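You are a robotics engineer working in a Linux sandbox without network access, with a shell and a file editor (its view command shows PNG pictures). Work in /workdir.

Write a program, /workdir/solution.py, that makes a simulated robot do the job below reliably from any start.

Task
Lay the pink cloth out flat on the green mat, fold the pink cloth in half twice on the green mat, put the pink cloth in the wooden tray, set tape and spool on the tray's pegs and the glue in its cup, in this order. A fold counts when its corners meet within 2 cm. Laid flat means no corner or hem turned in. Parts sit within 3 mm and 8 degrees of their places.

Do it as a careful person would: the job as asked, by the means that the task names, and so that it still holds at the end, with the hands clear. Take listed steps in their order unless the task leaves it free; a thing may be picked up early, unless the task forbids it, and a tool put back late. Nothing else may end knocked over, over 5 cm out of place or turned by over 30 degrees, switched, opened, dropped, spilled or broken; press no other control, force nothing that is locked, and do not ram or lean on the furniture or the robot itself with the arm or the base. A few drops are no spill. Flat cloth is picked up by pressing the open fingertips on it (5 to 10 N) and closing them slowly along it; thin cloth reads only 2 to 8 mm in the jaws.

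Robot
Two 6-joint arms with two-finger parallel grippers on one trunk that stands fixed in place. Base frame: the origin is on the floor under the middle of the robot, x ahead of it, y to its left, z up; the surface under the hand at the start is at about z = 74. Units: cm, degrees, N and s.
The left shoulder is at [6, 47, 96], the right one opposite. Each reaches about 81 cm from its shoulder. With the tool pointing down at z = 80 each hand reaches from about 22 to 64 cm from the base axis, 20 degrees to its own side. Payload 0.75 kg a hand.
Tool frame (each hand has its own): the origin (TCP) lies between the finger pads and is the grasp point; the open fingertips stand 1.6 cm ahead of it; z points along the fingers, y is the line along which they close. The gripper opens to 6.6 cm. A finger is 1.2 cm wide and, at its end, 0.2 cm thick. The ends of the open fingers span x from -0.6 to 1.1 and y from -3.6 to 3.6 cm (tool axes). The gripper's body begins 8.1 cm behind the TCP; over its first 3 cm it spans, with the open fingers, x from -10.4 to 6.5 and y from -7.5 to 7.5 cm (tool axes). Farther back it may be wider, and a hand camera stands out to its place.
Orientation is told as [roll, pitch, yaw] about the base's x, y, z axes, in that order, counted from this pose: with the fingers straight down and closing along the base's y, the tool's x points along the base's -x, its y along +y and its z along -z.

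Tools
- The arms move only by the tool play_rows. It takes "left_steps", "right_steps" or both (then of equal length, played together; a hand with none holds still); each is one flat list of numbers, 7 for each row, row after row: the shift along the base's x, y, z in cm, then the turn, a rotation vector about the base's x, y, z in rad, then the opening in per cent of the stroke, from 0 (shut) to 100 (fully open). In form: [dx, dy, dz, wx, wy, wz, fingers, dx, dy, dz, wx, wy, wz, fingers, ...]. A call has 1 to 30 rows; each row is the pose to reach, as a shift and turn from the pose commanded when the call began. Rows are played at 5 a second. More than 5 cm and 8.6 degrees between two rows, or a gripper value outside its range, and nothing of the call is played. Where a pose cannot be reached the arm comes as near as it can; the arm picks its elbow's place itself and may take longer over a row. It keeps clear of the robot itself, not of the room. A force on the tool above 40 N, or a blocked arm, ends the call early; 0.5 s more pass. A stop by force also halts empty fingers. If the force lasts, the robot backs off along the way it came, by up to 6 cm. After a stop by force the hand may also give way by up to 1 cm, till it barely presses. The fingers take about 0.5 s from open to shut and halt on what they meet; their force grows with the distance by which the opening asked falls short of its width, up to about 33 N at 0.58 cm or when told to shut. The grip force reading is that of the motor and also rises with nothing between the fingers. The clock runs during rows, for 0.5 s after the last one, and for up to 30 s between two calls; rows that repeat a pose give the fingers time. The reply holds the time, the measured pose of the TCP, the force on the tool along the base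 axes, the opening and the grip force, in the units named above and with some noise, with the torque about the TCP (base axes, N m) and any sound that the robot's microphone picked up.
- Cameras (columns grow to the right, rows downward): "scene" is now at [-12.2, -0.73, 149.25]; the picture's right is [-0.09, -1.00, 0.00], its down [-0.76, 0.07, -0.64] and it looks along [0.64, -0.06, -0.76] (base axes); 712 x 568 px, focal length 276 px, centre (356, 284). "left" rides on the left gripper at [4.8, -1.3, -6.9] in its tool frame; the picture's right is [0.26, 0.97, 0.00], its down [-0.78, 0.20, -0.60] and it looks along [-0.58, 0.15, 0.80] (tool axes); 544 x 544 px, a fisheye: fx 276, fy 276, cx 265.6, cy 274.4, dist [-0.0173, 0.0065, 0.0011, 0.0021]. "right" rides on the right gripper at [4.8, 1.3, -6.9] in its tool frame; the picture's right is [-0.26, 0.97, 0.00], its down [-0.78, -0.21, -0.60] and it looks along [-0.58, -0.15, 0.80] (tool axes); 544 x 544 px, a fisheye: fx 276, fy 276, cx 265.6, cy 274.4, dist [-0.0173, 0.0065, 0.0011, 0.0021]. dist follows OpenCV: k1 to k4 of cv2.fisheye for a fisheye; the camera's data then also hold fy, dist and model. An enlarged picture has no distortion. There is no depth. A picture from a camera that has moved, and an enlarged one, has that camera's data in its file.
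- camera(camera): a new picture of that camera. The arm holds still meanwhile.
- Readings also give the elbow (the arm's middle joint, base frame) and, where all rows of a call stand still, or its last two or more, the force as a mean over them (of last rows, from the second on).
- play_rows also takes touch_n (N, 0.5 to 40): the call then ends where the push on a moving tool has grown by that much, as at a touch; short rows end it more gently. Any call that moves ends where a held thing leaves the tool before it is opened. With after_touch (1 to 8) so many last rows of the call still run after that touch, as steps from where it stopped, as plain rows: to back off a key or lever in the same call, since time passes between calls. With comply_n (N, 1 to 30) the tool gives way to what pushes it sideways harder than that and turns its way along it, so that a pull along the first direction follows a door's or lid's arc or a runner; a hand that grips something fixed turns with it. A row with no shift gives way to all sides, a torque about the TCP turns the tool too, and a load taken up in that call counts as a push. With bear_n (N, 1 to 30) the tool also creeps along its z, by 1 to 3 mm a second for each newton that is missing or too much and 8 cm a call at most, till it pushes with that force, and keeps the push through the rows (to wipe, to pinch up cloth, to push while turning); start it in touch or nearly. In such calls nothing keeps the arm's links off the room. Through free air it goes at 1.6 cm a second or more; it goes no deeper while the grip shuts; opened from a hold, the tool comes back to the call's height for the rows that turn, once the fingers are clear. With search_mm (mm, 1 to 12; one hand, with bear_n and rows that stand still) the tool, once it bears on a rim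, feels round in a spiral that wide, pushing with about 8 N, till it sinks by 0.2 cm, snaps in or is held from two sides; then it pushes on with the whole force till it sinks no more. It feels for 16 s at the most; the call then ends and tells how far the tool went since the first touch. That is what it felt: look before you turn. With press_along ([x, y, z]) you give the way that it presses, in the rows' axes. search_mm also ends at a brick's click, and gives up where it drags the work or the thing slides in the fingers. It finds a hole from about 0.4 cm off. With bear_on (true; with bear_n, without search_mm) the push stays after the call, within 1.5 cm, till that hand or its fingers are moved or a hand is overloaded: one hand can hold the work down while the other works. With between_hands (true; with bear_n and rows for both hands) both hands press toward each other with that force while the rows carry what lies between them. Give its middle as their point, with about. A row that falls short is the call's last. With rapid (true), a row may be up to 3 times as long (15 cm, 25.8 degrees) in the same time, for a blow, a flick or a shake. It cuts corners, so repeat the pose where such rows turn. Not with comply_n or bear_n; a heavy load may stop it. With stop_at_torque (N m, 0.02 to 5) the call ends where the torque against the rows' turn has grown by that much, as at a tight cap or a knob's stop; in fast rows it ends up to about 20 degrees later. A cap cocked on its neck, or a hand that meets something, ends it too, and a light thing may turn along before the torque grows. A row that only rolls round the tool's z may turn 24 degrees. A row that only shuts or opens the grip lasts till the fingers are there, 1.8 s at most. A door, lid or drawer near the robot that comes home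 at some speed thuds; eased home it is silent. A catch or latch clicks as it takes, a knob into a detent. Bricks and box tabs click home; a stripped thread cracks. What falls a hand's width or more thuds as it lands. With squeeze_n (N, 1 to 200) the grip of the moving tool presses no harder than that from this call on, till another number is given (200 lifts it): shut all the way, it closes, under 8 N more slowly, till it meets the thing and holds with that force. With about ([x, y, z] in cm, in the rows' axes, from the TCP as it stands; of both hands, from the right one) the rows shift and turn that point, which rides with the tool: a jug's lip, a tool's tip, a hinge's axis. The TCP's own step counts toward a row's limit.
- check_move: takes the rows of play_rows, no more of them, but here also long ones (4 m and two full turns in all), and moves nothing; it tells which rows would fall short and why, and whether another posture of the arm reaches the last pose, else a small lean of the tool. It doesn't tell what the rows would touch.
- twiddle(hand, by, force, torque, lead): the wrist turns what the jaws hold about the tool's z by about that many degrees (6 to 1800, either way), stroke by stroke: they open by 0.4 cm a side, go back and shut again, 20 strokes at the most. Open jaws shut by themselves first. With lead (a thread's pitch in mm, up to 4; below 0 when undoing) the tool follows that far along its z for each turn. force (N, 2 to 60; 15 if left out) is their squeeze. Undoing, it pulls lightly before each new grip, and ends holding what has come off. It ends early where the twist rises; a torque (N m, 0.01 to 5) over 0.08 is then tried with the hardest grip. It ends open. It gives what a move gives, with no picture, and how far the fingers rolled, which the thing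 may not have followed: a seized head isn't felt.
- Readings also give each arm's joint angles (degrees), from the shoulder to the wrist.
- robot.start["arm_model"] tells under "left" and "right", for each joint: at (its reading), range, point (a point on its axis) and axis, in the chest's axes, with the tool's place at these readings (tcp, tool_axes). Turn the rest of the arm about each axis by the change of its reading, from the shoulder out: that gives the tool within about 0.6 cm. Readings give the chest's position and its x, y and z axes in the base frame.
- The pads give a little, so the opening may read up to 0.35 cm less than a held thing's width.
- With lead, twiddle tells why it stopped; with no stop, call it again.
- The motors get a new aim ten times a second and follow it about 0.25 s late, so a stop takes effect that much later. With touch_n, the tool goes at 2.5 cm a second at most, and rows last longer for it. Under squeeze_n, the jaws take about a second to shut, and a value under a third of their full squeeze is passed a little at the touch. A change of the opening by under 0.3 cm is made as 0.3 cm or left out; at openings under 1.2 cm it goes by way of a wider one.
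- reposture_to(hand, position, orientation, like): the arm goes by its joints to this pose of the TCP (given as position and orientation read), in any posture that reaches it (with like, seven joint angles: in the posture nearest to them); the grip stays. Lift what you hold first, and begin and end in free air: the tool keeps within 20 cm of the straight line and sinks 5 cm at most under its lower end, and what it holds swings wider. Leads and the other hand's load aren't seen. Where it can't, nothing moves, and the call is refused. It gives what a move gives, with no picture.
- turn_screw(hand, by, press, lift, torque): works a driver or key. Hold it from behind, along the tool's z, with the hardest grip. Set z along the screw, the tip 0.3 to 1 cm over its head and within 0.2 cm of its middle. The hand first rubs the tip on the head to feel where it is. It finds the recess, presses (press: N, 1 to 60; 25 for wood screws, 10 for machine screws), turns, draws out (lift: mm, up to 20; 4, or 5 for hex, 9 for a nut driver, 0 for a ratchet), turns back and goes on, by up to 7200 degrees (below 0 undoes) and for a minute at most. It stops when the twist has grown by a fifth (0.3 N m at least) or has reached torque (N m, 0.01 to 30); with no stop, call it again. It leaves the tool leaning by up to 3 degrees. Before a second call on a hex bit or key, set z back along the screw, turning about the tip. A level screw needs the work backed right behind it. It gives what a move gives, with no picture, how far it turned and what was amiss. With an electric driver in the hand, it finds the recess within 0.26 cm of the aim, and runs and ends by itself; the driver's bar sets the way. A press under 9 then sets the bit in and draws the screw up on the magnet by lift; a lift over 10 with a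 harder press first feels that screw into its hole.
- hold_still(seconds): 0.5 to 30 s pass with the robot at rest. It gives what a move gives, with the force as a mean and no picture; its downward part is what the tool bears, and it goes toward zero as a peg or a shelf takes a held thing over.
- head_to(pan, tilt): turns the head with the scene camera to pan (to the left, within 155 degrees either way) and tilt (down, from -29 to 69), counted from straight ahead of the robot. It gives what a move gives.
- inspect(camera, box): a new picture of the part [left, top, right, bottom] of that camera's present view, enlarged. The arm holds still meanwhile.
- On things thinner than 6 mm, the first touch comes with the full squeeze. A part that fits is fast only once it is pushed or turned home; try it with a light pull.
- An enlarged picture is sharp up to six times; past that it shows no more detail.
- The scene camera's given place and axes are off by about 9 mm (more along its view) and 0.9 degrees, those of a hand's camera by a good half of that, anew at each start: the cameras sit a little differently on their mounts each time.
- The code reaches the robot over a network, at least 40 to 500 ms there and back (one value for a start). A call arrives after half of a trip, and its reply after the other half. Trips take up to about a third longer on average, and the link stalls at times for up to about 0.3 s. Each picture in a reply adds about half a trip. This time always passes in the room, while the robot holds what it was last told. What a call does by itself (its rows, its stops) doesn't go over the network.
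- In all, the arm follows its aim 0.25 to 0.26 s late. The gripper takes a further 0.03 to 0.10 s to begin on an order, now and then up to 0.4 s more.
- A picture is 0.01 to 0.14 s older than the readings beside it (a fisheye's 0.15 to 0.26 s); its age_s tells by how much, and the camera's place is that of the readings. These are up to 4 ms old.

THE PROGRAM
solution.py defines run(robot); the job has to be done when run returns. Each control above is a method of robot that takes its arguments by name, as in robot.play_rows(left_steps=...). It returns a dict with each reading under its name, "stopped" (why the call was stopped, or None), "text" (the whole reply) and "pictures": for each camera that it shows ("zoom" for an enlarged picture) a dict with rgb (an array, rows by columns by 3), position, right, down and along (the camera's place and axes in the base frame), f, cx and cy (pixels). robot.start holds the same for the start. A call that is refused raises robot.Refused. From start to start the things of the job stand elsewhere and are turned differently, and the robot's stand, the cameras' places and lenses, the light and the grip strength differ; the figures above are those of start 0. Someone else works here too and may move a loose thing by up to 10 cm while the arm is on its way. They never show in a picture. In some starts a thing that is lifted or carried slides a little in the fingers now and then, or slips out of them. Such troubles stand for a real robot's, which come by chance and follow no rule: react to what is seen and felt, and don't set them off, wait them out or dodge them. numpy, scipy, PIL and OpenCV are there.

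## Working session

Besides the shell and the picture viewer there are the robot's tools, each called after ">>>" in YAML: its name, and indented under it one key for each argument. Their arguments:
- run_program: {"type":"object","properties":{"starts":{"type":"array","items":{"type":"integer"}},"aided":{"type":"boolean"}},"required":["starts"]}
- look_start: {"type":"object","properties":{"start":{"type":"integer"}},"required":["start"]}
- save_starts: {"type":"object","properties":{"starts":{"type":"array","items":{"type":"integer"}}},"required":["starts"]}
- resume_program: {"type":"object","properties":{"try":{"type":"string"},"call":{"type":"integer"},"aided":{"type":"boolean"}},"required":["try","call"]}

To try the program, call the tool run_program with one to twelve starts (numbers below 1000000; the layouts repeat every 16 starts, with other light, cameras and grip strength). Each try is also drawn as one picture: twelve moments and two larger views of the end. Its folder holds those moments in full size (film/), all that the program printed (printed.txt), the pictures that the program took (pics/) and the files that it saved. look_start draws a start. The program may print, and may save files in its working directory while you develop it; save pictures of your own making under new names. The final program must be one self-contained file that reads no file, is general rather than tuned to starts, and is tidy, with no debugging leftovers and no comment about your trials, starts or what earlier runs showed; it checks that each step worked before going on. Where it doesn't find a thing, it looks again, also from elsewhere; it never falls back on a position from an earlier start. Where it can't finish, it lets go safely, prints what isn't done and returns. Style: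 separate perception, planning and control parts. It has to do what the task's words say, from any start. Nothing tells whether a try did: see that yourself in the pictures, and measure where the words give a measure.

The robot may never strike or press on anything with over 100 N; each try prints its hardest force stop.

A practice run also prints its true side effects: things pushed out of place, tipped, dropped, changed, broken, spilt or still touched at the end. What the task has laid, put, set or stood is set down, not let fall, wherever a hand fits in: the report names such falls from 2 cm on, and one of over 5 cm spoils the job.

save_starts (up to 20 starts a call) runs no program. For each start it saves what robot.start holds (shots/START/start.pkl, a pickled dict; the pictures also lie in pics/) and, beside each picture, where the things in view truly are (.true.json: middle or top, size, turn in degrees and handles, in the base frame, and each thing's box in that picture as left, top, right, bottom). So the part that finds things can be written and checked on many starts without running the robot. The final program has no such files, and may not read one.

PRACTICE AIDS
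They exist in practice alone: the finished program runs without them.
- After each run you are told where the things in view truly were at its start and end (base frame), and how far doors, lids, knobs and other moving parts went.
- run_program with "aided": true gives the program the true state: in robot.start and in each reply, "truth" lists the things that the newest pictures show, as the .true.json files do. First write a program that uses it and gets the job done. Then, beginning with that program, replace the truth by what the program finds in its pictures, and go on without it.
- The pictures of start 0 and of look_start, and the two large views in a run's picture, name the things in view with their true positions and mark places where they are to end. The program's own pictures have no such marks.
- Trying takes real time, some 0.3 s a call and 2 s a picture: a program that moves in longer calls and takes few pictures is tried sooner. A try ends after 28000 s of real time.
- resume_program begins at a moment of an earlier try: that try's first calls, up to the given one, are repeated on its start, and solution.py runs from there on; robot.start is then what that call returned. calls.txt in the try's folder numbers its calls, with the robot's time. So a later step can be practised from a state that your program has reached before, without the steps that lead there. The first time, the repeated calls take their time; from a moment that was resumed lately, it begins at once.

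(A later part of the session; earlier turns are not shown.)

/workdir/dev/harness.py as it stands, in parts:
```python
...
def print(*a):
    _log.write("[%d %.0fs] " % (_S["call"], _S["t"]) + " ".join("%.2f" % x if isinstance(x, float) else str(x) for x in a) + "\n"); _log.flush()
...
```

```bash
cd /workdir; dev/build.sh f1 && python3 - <<'EOF'
import ast
ast.parse(open("solution.py").read()); ast.parse(open("dev/hooks.py").read())
g={}
exec(open("solution.py").read(),g)
print([k for k in g if k.startswith("_")][:30])
EOF
cat dev/harness.py | cut -c1-200; grep -n "def release" -A22 src/70_spread.py; grep -n "def lay_off" -A25 src/70_spread.py
```

```text
# ======================================================================== dev harness
import time as _time, pickle as _pickle, traceback as _tb, os as _os, glob as _glob
np.set_printoptions(precision=1, suppress=True, linewidth=250)
_log = open("log.txt", "a")
_T0 = _time.time()
_S = {"t": 0.0, "n": 0, "call": 0, "pic": 0}
_print = print
_START = _os.getcwd().split("start")[-1]
def print(*a):
    _log.write("[%d %.0fs] " % (_S["call"], _S["t"]) + " ".join("%.2f" % x if isinstance(x, float) else str(x) for x in a) + "\n"); _log.flush()
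class _Robot:
    def __init__(s, r): s._r = r; s.start = r.start; s.Refused = r.Refused
    def __getattr__(s, n):
        f = getattr(s._r, n)
        def g(**k):
            r = f(**k); _S["call"] += 1; _S["t"] = r.get("t", _S["t"])
            if r.get("stopped"): print("   STOP", r["stopped"])
            if n == "play_rows":
                x = [l for l in r["text"].split("\n") if not l.startswith(("left", "right", "chest", "head", "t:", "stop"))]
                if x: print("   TEXT", x)
            if r.get("pictures"):
                _S["truth"] = r.get("truth") or []
            return r
        return g
def _truth(name):
    x = [t for t in _S.get("truth", []) if t["name"] == name]
    return x[-1] if x else None
def _save(name, rgb):
    _S["n"] += 1; n = "d%03d_%s.jpg" % (_S["n"], name); cv2.imwrite(n, np.ascontiguousarray(rgb[..., ::-1]), [1, 88]); return n
def _wrap(owner, name, after=None, before=None):
    if not (name in owner if isinstance(owner, dict) else hasattr(owner, name)): return
    f = owner[name] if isinstance(owner, dict) else getattr(owner, name)
    def g(*a, **k):
        if before: before(*a, **k)
        r = f(*a, **k)
        if after: after(r, *a, **k)
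        return r
    if isinstance(owner, dict): owner[name] = g
    else: setattr(owner, name, g)
def _dump(rig, path="state.pkl"):
    _pickle.dump(dict(arms={s: a.__dict__ for s, a in rig.arms.items()}, mat=tuple(rig.mat), scene=rig.scene.__dict__, shift=_S.get("shift", 0), empty=getattr(rig, "empty", None), tray=rig.tray and tu
def _restore(robot, run):
    d = _pickle.load(open("/workdir/runs/%s_start%s/state.pkl" % (run, _START), "rb"))
    rig = Rig.__new__(Rig); rig.robot = robot; rig.reply = robot.hold_still(seconds=0.5); rig.arms = {}
    for s in SIDES:
        rig.arms[s] = Arm.__new__(Arm); rig.arms[s].__dict__.update(d["arms"][s])
    rig.mat = Frame(*d["mat"]); rig.scene = View.__new__(View); rig.scene.__dict__.update(d["scene"]); _S["shift"] = d["shift"]
    rig.tray = Frame(*d["tray"]) if d.get("tray") else Frame(rig.mat.to_base([7.0, -37.0]), rig.mat.yaw); rig.standing = {p: d["standing"][p.name] for p in PARTS if p.name in d.get("standing", {})}
    rig.empty = d.get("empty") or {s: 0.0 for s in SIDES}
    rig.lag = {s: np.zeros(6) for s in SIDES}; rig.opening = {s: rig.width(s) if rig.width(s) > 1.0 else 0.0 for s in SIDES}; rig.aim = {}
    for s in SIDES:
        rig.opening[s] = min(rig.opening[s], STROKE); p, R = rig.pose(s); rig.aim[s] = Place(p, bearing(R[:, 1]) - 90.0)
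    _S["rig"] = rig
    return rig
def _draw(o, view, centre, half):
    if half in (36.0, 30.0): return
    top = TopView(view, o.middle if o else centre, 27 if not o or o.area > 400 else 16, MAT_Z + .3, .12 if not o or o.area > 400 else .071)
    im = top.rgb.copy()
    if o:
        for c in o.corners():
            cv2.line(im, *[tuple(top.to_pixels(p).round().astype(int).tolist()) for p in (c.xy, c.xy + 1.5 * c.inward)], (0, 0, 255), 1)
    t = _truth("pink cloth")
    if t:
        for i, c in enumerate(t["own_corners"]):
            u = top.to_pixels(np.array(c[:2]) + _S.get("shift", 0)).round().astype(int).tolist(); cv2.circle(im, u, 4, (255, 255, 0), 1); cv2.putText(im, str(i), (u[0] + 5, u[1]), 0, .4, (255, 255, 0)
    name = _save("scene", im); _S["im"] = (top, im, name)
    print("  look", name, o and "cover %.2f" % (o.area / CLOTH ** 2), t and t["own_corners"], t and t["lies_open"])
_wrap(globals(), "find_cloth", lambda o, view, centre, half, *a, **k: _draw(o, view, centre, half))
def _mark(w, outline, places, opening, *a, **k):
    top, im, name = _S["im"]
    for p in places.values():
        for k in (1, -1): cv2.circle(im, top.to_pixels(p.p[:2] + k * toward(p.heading + 90.0) * opening / 2).round().astype(int).tolist(), 3, (0, 255, 255), -1)
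    cv2.imwrite(name, np.ascontiguousarray(im[..., ::-1]))
_wrap(ClothHands, "hover", None, _mark)
def _cal_after(r, rig):
    t = _truth("green mat"); _S["rig"] = rig
    if t: _S["shift"] = rig.mat.origin - t["top"][:2]
    print("calibrated", rig.mat, _S.get("shift"), [len(a.sightings) for a in rig.arms.values()], getattr(rig, "empty", None)); _dump(rig)
_wrap(Rig, "calibrate", _cal_after)
if _os.path.exists("/workdir/dev/hooks.py"): exec(open("/workdir/dev/hooks.py").read())
_run = run
def run(robot):
    try: _run(_Robot(robot))
    except Exception: print(_tb.format_exc()); _print("EXC", _tb.format_exc()[-200:])
    if "rig" in _S: _dump(_S["rig"])
    print("real time %.0f" % (_time.time() - _T0))
147:    def release(self, *sides, park=True):
148-        """Opens the fingers; those of a hand that is rolled over are drawn out backward, the lower one clear of the mat."""
149-        rig = self.rig
150-        rolled = [side for side in sides if abs(rig.aim[side].roll) > 20.0]
151-        upright = [side for side in sides if side not in rolled]
152-        shut = [side for side in rolled if rig.opening[side] < 1.4]
153-        if upright:
154-            rig.fingers(upright, PINCH_WIDTH)
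155-        if shut:
156-            rig.fingers(shut, 1.4)
157-            rig.follow({side: [rig.place(side).moved(0.7 * unit(rig.tips(side) - rig.lower_tip(side)))] for side in shut},
158-                       opening=2.8, may_stop=True)
159-        if rolled:
160-            backs = {side: -unit(rig.pose(side)[1][:2, 2]) for side in rolled}
161-            rig.follow({side: [rig.place(side).moved(at(d * back, z)) for d, z in ((2.0, 1.0), (4.0, 2.0), (6.0, 6.0))]
162-                        for side, back in backs.items()}, speed=1.2, may_stop=True)
163-        if park:
164-            rig.park(*sides)
165-
166-    def lay_off(self, pair, brushing):
167-        """Lets go of two corners that have been set down, and brushes them smooth.
168-
169-        The steps of brushing tell how far out toward the corners, and how high, the shut fingers go.
166:    def lay_off(self, pair, brushing):
167-        """Lets go of two corners that have been set down, and brushes them smooth.
168-
169-        The steps of brushing tell how far out toward the corners, and how high, the shut fingers go.
170-        """
171-        rig, places = self.rig, {side: self.rig.place(side) for side in SIDES}
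172-        self.release(*SIDES, park=False)
173-        rig.follow({side: [place.moved(at(out * toward(pair.heading + SIGN[side] * 50.0), 0.0)).at_height(MAT_Z + z)
174-                           for out, z in brushing] for side, place in places.items()},
175-                   opening=0.0, speed=1.5, settle=1, may_stop=True)
176-        if self.holding():
177-            raise Trouble("the cloth clings to the hand")
178-        rig.park(*SIDES)
179-
180-    def put_down(self):
181-        """Lowers whatever the hands still hold, away from the table's edge, and lets go of it."""
182-        rig, held = self.rig, self.holding()
183-        height = max((rig.tips(side)[2] - MAT_Z for side in held), default=0.0)
184-        if height > 4.0:
185-            ahead = np.clip(56.0 - min(rig.tips(side)[0] for side in held), 0.0, height) * (height > 17.0)
186-            paths = {}
187-            for side in held:
188-                place = rig.place(side)
189-                aside = SIGN[side] * max(8.0 - SIGN[side] * place.p[1], 0.0) * (len(held) == 1 and ahead > 0.0)
190-                paths[side] = [place.moved([0.3 * ahead, 0.3 * aside, -0.15 * height]),
191-                               place.moved([ahead, aside, 0.0]).at_height(MAT_Z + 3.0)._replace(tilt=0.0)]Traceback (most recent call last):
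  File "<stdin>", line 4, in <module>
  File "<string>", line 2482, in <module>
  File "<string>", line 98, in <module>
ValueError: invalid literal for int() with base 10: '/workdir'
```

```bash
cd /workdir; rm -f log.txt; mkdir -p /tmp/x_start5 && cd /tmp/x_start5 && python3 - <<'EOF'
g={}
exec(open("/workdir/solution.py").read(),g)
print("ok", g["_HARD"], g["_LIMIT"], g["CLOTH_TIME"])
EOF
```

```text
ok 960 740 2600.0
```

>>> run_program:
  starts: [32,33,34,35,37,38,40,41,42,44,45,47]
  aided: true

```text
start 32: the program ran to its end; ended at 890 s after 426 calls; force stops 0; side effects: none; picture: runs/162_start32/film.png
truly, at the start (base frame, cm): pink cloth middle [48.3, 33.6, 76.1], its own corners [[37.5, 38.9, 75.9], [41.9, 29.7, 75.0], [42.6, 21.3, 76.7], [56.2, 37.4, 74.1]], 23% lying open; green mat top [49.0, -10.0, 74.2], turned -90.0 degrees; wooden tray top [56.0, -47.0, 74.5], turned -90.0 degrees; narrow green tape roll middle [29.1, -37.7, 74.8], turned 178.0 degrees; copper wire spool middle [29.8, -47.5, 76.0], turned -67.0 degrees; small white glue bottle middle [42.5, -64.5, 78.7], turned -23.0 degrees; wooden tray middle [51.5, -47.0, 75.7], turned -90.0 degrees
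truly, at the end (base frame, cm): pink cloth middle [57.0, -48.5, 74.9], its own corners [[50.1, -39.4, 74.7], [49.6, -39.2, 74.6], [49.4, -39.4, 74.9], [49.9, -38.8, 74.8]], 25% lying open; green mat top [49.0, -10.0, 74.2], turned -90.0 degrees; wooden tray top [56.3, -47.7, 74.5], turned -92.0 degrees; narrow green tape roll middle [29.1, -37.7, 74.8], turned 178.0 degrees; copper wire spool middle [29.8, -47.5, 76.0], turned -67.0 degrees; small white glue bottle middle [42.5, -64.5, 78.7], turned -23.0 degrees; wooden tray middle [51.8, -47.6, 75.7], turned -92.0 degrees

start 33: the program ran to its end; ended at 1119 s after 511 calls; force stops 0; side effects: none; picture: runs/162_start33/film.png
truly, at the start (base frame, cm): pink cloth middle [45.9, 35.7, 76.7], its own corners [[35.0, 41.4, 74.1], [40.2, 32.4, 77.1], [40.0, 25.0, 74.1], [53.9, 41.6, 74.1]], 23% lying open; green mat top [44.0, -5.0, 74.2], turned -90.0 degrees; wooden tray top [51.0, -42.0, 74.5], turned -90.0 degrees; narrow green tape roll middle [24.0, -33.5, 74.8], turned -177.0 degrees; copper wire spool middle [24.8, -43.6, 76.0], turned -179.0 degrees; small white glue bottle middle [25.1, -55.1, 78.7], turned 149.0 degrees; wooden tray middle [46.5, -42.0, 75.7], turned -90.0 degrees
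truly, at the end (base frame, cm): pink cloth middle [56.9, -1.9, 74.8], its own corners [[60.3, -14.6, 74.4], [64.5, 9.9, 78.3], [52.5, 3.7, 74.3], [41.2, -18.5, 74.3]], 58% lying open; green mat top [44.0, -5.0, 74.2], turned -90.0 degrees; wooden tray top [51.4, -43.3, 74.5], turned -93.0 degrees; narrow green tape roll middle [24.0, -33.5, 74.8], turned -177.0 degrees; copper wire spool middle [24.8, -43.6, 76.0], turned -179.0 degrees; small white glue bottle middle [25.1, -55.1, 78.7], turned 149.0 degrees; wooden tray middle [46.9, -43.0, 75.7], turned -93.0 degrees

start 34: the program ran to its end; ended at 940 s after 435 calls; force stops 0; side effects: none; picture: runs/162_start34/film.png
truly, at the start (base frame, cm): pink cloth middle [48.4, 31.3, 76.6], its own corners [[42.0, 41.1, 74.6], [41.3, 31.9, 75.2], [39.2, 21.7, 75.8], [56.8, 34.5, 74.1]], 26% lying open; green mat top [49.0, -10.0, 74.2], turned -90.0 degrees; wooden tray top [56.0, -47.0, 74.5], turned -90.0 degrees; narrow green tape roll middle [30.1, -37.9, 74.8], turned 178.0 degrees; copper wire spool middle [27.9, -45.9, 76.0], turned -173.0 degrees; small white glue bottle middle [29.2, -61.4, 78.7], turned -124.0 degrees; wooden tray middle [51.5, -47.0, 75.7], turned -90.0 degrees
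truly, at the end (base frame, cm): pink cloth middle [60.8, -0.8, 74.9], its own corners [[57.3, -22.8, 75.1], [65.4, -8.6, 74.3], [60.9, 22.0, 74.4], [45.4, 3.9, 74.3]], 52% lying open; green mat top [49.0, -10.0, 74.2], turned -90.0 degrees; wooden tray top [56.6, -48.2, 74.5], turned -93.0 degrees; narrow green tape roll middle [30.1, -37.9, 74.8], turned 178.0 degrees; copper wire spool middle [27.9, -45.9, 76.0], turned -173.0 degrees; small white glue bottle middle [29.2, -61.4, 78.7], turned -124.0 degrees; wooden tray middle [52.1, -48.0, 75.7], turned -93.0 degrees

start 35: the program ran to its end; ended at 817 s after 353 calls; force stops 0; side effects: none; picture: runs/162_start35/film.png
truly, at the start (base frame, cm): pink cloth middle [55.4, 30.5, 76.4], its own corners [[46.2, 37.8, 74.1], [49.5, 27.9, 76.2], [46.9, 21.9, 74.4], [62.0, 33.1, 77.7]], 19% lying open; green mat top [49.0, -10.0, 74.2], turned -90.0 degrees; wooden tray top [56.0, -47.0, 74.5], turned -90.0 degrees; narrow green tape roll middle [28.9, -39.4, 74.8], turned -175.0 degrees; copper wire spool middle [28.7, -46.6, 76.0], turned 172.0 degrees; small white glue bottle middle [39.8, -63.7, 78.7], turned 152.0 degrees; wooden tray middle [51.5, -47.0, 75.7], turned -90.0 degrees
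truly, at the end (base frame, cm): pink cloth middle [54.8, -0.4, 74.4], its own corners [[59.4, -17.5, 74.5], [60.3, 17.0, 74.1], [40.0, 16.2, 74.5], [39.7, -18.4, 74.3]], 75% lying open; green mat top [49.0, -10.0, 74.2], turned -90.0 degrees; wooden tray top [56.2, -47.3, 74.5], turned -91.0 degrees; narrow green tape roll middle [28.9, -39.4, 74.8], turned -175.0 degrees; copper wire spool middle [28.7, -46.6, 76.0], turned 172.0 degrees; small white glue bottle middle [39.8, -63.7, 78.7], turned 152.0 degrees; wooden tray middle [51.7, -47.3, 75.7], turned -91.0 degrees

start 37: the program ran to its end; ended at 882 s after 375 calls; force stops 0; side effects: none; picture: runs/162_start37/film.png
truly, at the start (base frame, cm): pink cloth middle [38.0, 35.4, 76.5], its own corners [[31.1, 45.6, 74.8], [32.3, 35.2, 76.5], [29.1, 24.3, 75.2], [49.7, 37.7, 74.1]], 27% lying open; green mat top [44.0, -5.0, 74.2], turned -90.0 degrees; wooden tray top [51.0, -42.0, 74.5], turned -90.0 degrees; narrow green tape roll middle [24.4, -36.3, 74.8], turned 173.0 degrees; copper wire spool middle [24.1, -59.1, 76.0], turned -120.0 degrees; small white glue bottle middle [24.8, -43.7, 78.7], turned 142.0 degrees; wooden tray middle [46.5, -42.0, 75.7], turned -90.0 degrees
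truly, at the end (base frame, cm): pink cloth middle [57.8, 0.3, 74.5], its own corners [[60.8, -23.3, 74.3], [46.7, 8.0, 74.6], [56.6, 24.2, 74.7], [42.1, -6.6, 74.3]], 56% lying open; green mat top [44.0, -5.0, 74.2], turned -90.0 degrees; wooden tray top [51.5, -41.9, 74.5], turned -91.0 degrees; narrow green tape roll middle [24.4, -36.3, 74.8], turned 173.0 degrees; copper wire spool middle [24.1, -59.1, 76.0], turned -120.0 degrees; small white glue bottle middle [24.8, -43.7, 78.7], turned 142.0 degrees; wooden tray middle [47.0, -41.8, 75.7], turned -91.0 degrees

start 38: the program ran to its end; ended at 881 s after 355 calls; force stops 0; side effects: none; picture: runs/162_start38/film.png
truly, at the start (base frame, cm): pink cloth middle [49.2, 29.6, 76.6], its own corners [[41.3, 37.7, 74.5], [43.7, 28.7, 74.2], [40.0, 22.9, 76.0], [56.9, 32.6, 74.1]], 23% lying open; green mat top [49.0, -10.0, 74.2], turned -90.0 degrees; wooden tray top [56.0, -47.0, 74.5], turned -90.0 degrees; narrow green tape roll middle [30.2, -39.7, 74.8], turned -180.0 degrees; copper wire spool middle [30.4, -46.4, 76.0], turned 176.0 degrees; small white glue bottle middle [28.7, -62.5, 78.7], turned 161.0 degrees; wooden tray middle [51.5, -47.0, 75.7], turned -90.0 degrees
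truly, at the end (base frame, cm): pink cloth middle [55.4, -0.7, 74.7], its own corners [[43.5, -19.3, 74.3], [41.4, 8.7, 74.3], [60.2, 7.9, 77.0], [56.7, -12.4, 74.7]], 62% lying open; green mat top [49.0, -10.0, 74.2], turned -90.0 degrees; wooden tray top [56.0, -47.0, 74.5], turned -90.0 degrees; narrow green tape roll middle [30.2, -39.7, 74.8], turned -180.0 degrees; copper wire spool middle [30.4, -46.4, 76.0], turned 176.0 degrees; small white glue bottle middle [28.7, -62.5, 78.7], turned 161.0 degrees; wooden tray middle [51.5, -47.0, 75.7], turned -90.0 degrees

start 40: the program ran to its end; ended at 878 s after 358 calls; force stops 0; side effects: none; picture: runs/162_start40/film.png
truly, at the start (base frame, cm): pink cloth middle [53.9, 31.3, 76.5], its own corners [[45.2, 40.0, 74.8], [48.8, 30.3, 75.6], [44.3, 20.4, 75.1], [58.6, 35.4, 75.2]], 24% lying open; green mat top [49.0, -10.0, 74.2], turned -90.0 degrees; wooden tray top [56.0, -47.0, 74.5], turned -90.0 degrees; narrow green tape roll middle [29.6, -40.5, 74.8], turned 172.0 degrees; copper wire spool middle [29.0, -49.8, 76.0], turned -179.0 degrees; small white glue bottle middle [30.4, -55.7, 78.7], turned -61.0 degrees; wooden tray middle [51.5, -47.0, 75.7], turned -90.0 degrees
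truly, at the end (base frame, cm): pink cloth middle [49.9, -14.0, 76.1], its own corners [[41.3, -14.1, 74.3], [46.0, -3.9, 74.4], [48.7, -16.1, 74.2], [57.8, -8.5, 74.3]], 18% lying open; green mat top [49.0, -10.0, 74.2], turned -90.0 degrees; wooden tray top [56.1, -47.3, 74.5], turned -91.0 degrees; narrow green tape roll middle [29.6, -40.5, 74.8], turned 172.0 degrees; copper wire spool middle [29.0, -49.8, 76.0], turned -179.0 degrees; small white glue bottle middle [30.4, -55.7, 78.7], turned -61.0 degrees; wooden tray middle [51.6, -47.3, 75.7], turned -91.0 degrees

start 41: the program ran to its end; ended at 896 s after 432 calls; force stops 0; side effects: none; picture: runs/162_start41/film.png
truly, at the start (base frame, cm): pink cloth middle [45.2, 39.9, 76.3], its own corners [[34.0, 44.1, 74.2], [43.3, 36.9, 74.1], [43.8, 32.3, 77.2], [51.0, 48.9, 74.1]], 26% lying open; green mat top [44.0, -5.0, 74.2], turned -90.0 degrees; wooden tray top [51.0, -42.0, 74.5], turned -90.0 degrees; narrow green tape roll middle [24.6, -33.8, 74.8], turned -164.0 degrees; copper wire spool middle [24.7, -42.4, 76.0], turned 148.0 degrees; small white glue bottle middle [23.8, -52.7, 78.7], turned -32.0 degrees; wooden tray middle [46.5, -42.0, 75.7], turned -90.0 degrees
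truly, at the end (base frame, cm): pink cloth middle [45.8, -10.5, 76.0], its own corners [[40.4, -4.1, 74.3], [40.0, -8.4, 75.9], [46.6, 1.1, 74.6], [53.4, -16.9, 74.3]], 19% lying open; green mat top [44.0, -5.0, 74.2], turned -90.0 degrees; wooden tray top [51.5, -42.8, 74.5], turned -92.0 degrees; narrow green tape roll middle [24.6, -33.8, 74.8], turned -164.0 degrees; copper wire spool middle [24.7, -42.4, 76.0], turned 148.0 degrees; small white glue bottle middle [23.8, -52.7, 78.7], turned -32.0 degrees; wooden tray middle [47.0, -42.6, 75.7], turned -92.0 degrees

start 42: the program ran to its end; ended at 964 s after 508 calls; force stops 0; side effects: none; picture: runs/162_start42/film.png
truly, at the start (base frame, cm): pink cloth middle [56.3, 28.9, 76.4], its own corners [[45.7, 35.5, 74.3], [50.3, 27.9, 75.8], [50.6, 16.2, 74.1], [67.4, 33.8, 74.1]], 28% lying open; green mat top [49.0, -10.0, 74.2], turned -90.0 degrees; wooden tray top [56.0, -47.0, 74.5], turned -90.0 degrees; narrow green tape roll middle [28.9, -38.6, 74.8], turned -180.0 degrees; copper wire spool middle [29.8, -46.6, 76.0], turned 174.0 degrees; small white glue bottle middle [29.4, -64.1, 78.7], turned 61.0 degrees; wooden tray middle [51.5, -47.0, 75.7], turned -90.0 degrees
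truly, at the end (base frame, cm): pink cloth middle [48.9, -15.3, 75.6], its own corners [[44.8, -16.6, 74.8], [45.3, -9.3, 74.3], [50.1, -22.7, 74.3], [49.9, -6.6, 74.7]], 16% lying open; green mat top [49.0, -10.0, 74.2], turned -90.0 degrees; wooden tray top [56.0, -47.0, 74.5], turned -90.0 degrees; narrow green tape roll middle [28.9, -38.6, 74.8], turned -180.0 degrees; copper wire spool middle [29.8, -46.6, 76.0], turned 174.0 degrees; small white glue bottle middle [29.4, -64.1, 78.7], turned 61.0 degrees; wooden tray middle [51.5, -47.0, 75.7], turned -90.0 degrees

start 44: the program ran to its end; ended at 892 s after 408 calls; force stops 0; side effects: none; picture: runs/162_start44/film.png
truly, at the start (base frame, cm): pink cloth middle [42.6, 32.0, 76.5], its own corners [[31.5, 36.3, 75.1], [39.2, 29.0, 74.1], [38.2, 22.7, 77.0], [45.8, 38.4, 78.7]], 23% lying open; green mat top [49.0, -10.0, 74.2], turned -90.0 degrees; wooden tray top [56.0, -47.0, 74.5], turned -90.0 degrees; narrow green tape roll middle [29.6, -39.4, 74.8], turned 173.0 degrees; copper wire spool middle [27.9, -46.4, 76.0], turned -172.0 degrees; small white glue bottle middle [28.0, -57.4, 78.7], turned 175.0 degrees; wooden tray middle [51.5, -47.0, 75.7], turned -90.0 degrees
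truly, at the end (base frame, cm): pink cloth middle [44.6, -4.9, 74.8], its own corners [[54.0, 0.8, 74.3], [51.1, 2.4, 74.3], [55.0, 0.5, 75.1], [54.1, 2.6, 74.3]], 26% lying open; green mat top [49.0, -10.0, 74.2], turned -90.0 degrees; wooden tray top [56.0, -47.0, 74.5], turned -90.0 degrees; narrow green tape roll middle [29.6, -39.4, 74.8], turned 173.0 degrees; copper wire spool middle [27.9, -46.4, 76.0], turned -172.0 degrees; small white glue bottle middle [28.0, -57.4, 78.7], turned 175.0 degrees; wooden tray middle [51.5, -47.0, 75.7], turned -90.0 degrees

start 45: the program ran to its end; ended at 801 s after 411 calls; force stops 0; side effects: none; picture: runs/162_start45/film.png
truly, at the start (base frame, cm): pink cloth middle [45.5, 39.6, 76.3], its own corners [[35.1, 45.5, 74.1], [41.1, 36.2, 74.1], [40.8, 34.7, 74.1], [56.1, 44.1, 74.1]], 24% lying open; green mat top [44.0, -5.0, 74.2], turned -90.0 degrees; wooden tray top [51.0, -42.0, 74.5], turned -90.0 degrees; narrow green tape roll middle [23.8, -33.1, 74.8], turned -180.0 degrees; copper wire spool middle [25.6, -44.1, 76.0], turned -165.0 degrees; small white glue bottle middle [26.5, -59.4, 78.7], turned 53.0 degrees; wooden tray middle [46.5, -42.0, 75.7], turned -90.0 degrees
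truly, at the end (base frame, cm): pink cloth middle [44.7, -10.9, 76.0], its own corners [[38.1, -5.7, 74.3], [38.1, -5.7, 74.3], [38.5, -5.3, 74.4], [40.3, -11.8, 74.7]], 18% lying open; green mat top [44.0, -5.0, 74.2], turned -90.0 degrees; wooden tray top [52.1, -43.5, 74.5], turned -94.0 degrees; narrow green tape roll middle [23.8, -33.1, 74.8], turned -180.0 degrees; copper wire spool middle [25.6, -44.1, 76.0], turned -165.0 degrees; small white glue bottle middle [26.5, -59.4, 78.7], turned 53.0 degrees; wooden tray middle [47.6, -43.1, 75.7], turned -94.0 degrees

start 47: the program ran to its end; ended at 746 s after 294 calls; force stops 0; side effects: none; picture: runs/162_start47/film.png
truly, at the start (base frame, cm): pink cloth middle [37.5, 35.7, 76.3], its own corners [[27.5, 41.8, 74.1], [32.5, 32.8, 74.1], [30.8, 29.3, 74.3], [44.0, 41.3, 74.1]], 23% lying open; green mat top [44.0, -5.0, 74.2], turned -90.0 degrees; wooden tray top [51.0, -42.0, 74.5], turned -90.0 degrees; narrow green tape roll middle [24.9, -32.8, 74.8], turned 179.0 degrees; copper wire spool middle [25.3, -39.8, 76.0], turned -165.0 degrees; small white glue bottle middle [25.2, -52.0, 78.7], turned 154.0 degrees; wooden tray middle [46.5, -42.0, 75.7], turned -90.0 degrees
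truly, at the end (base frame, cm): pink cloth middle [54.0, 2.5, 74.7], its own corners [[62.0, -10.2, 79.1], [56.7, 10.2, 74.3], [46.5, 23.0, 74.1], [34.7, -8.5, 74.4]], 63% lying open; green mat top [44.0, -5.0, 74.2], turned -90.0 degrees; wooden tray top [51.0, -42.0, 74.5], turned -90.0 degrees; narrow green tape roll middle [24.9, -32.8, 74.8], turned 179.0 degrees; copper wire spool middle [25.3, -39.8, 76.0], turned -165.0 degrees; small white glue bottle middle [25.2, -52.0, 78.7], turned 154.0 degrees; wooden tray middle [46.5, -42.0, 75.7], turned -90.0 degrees
```

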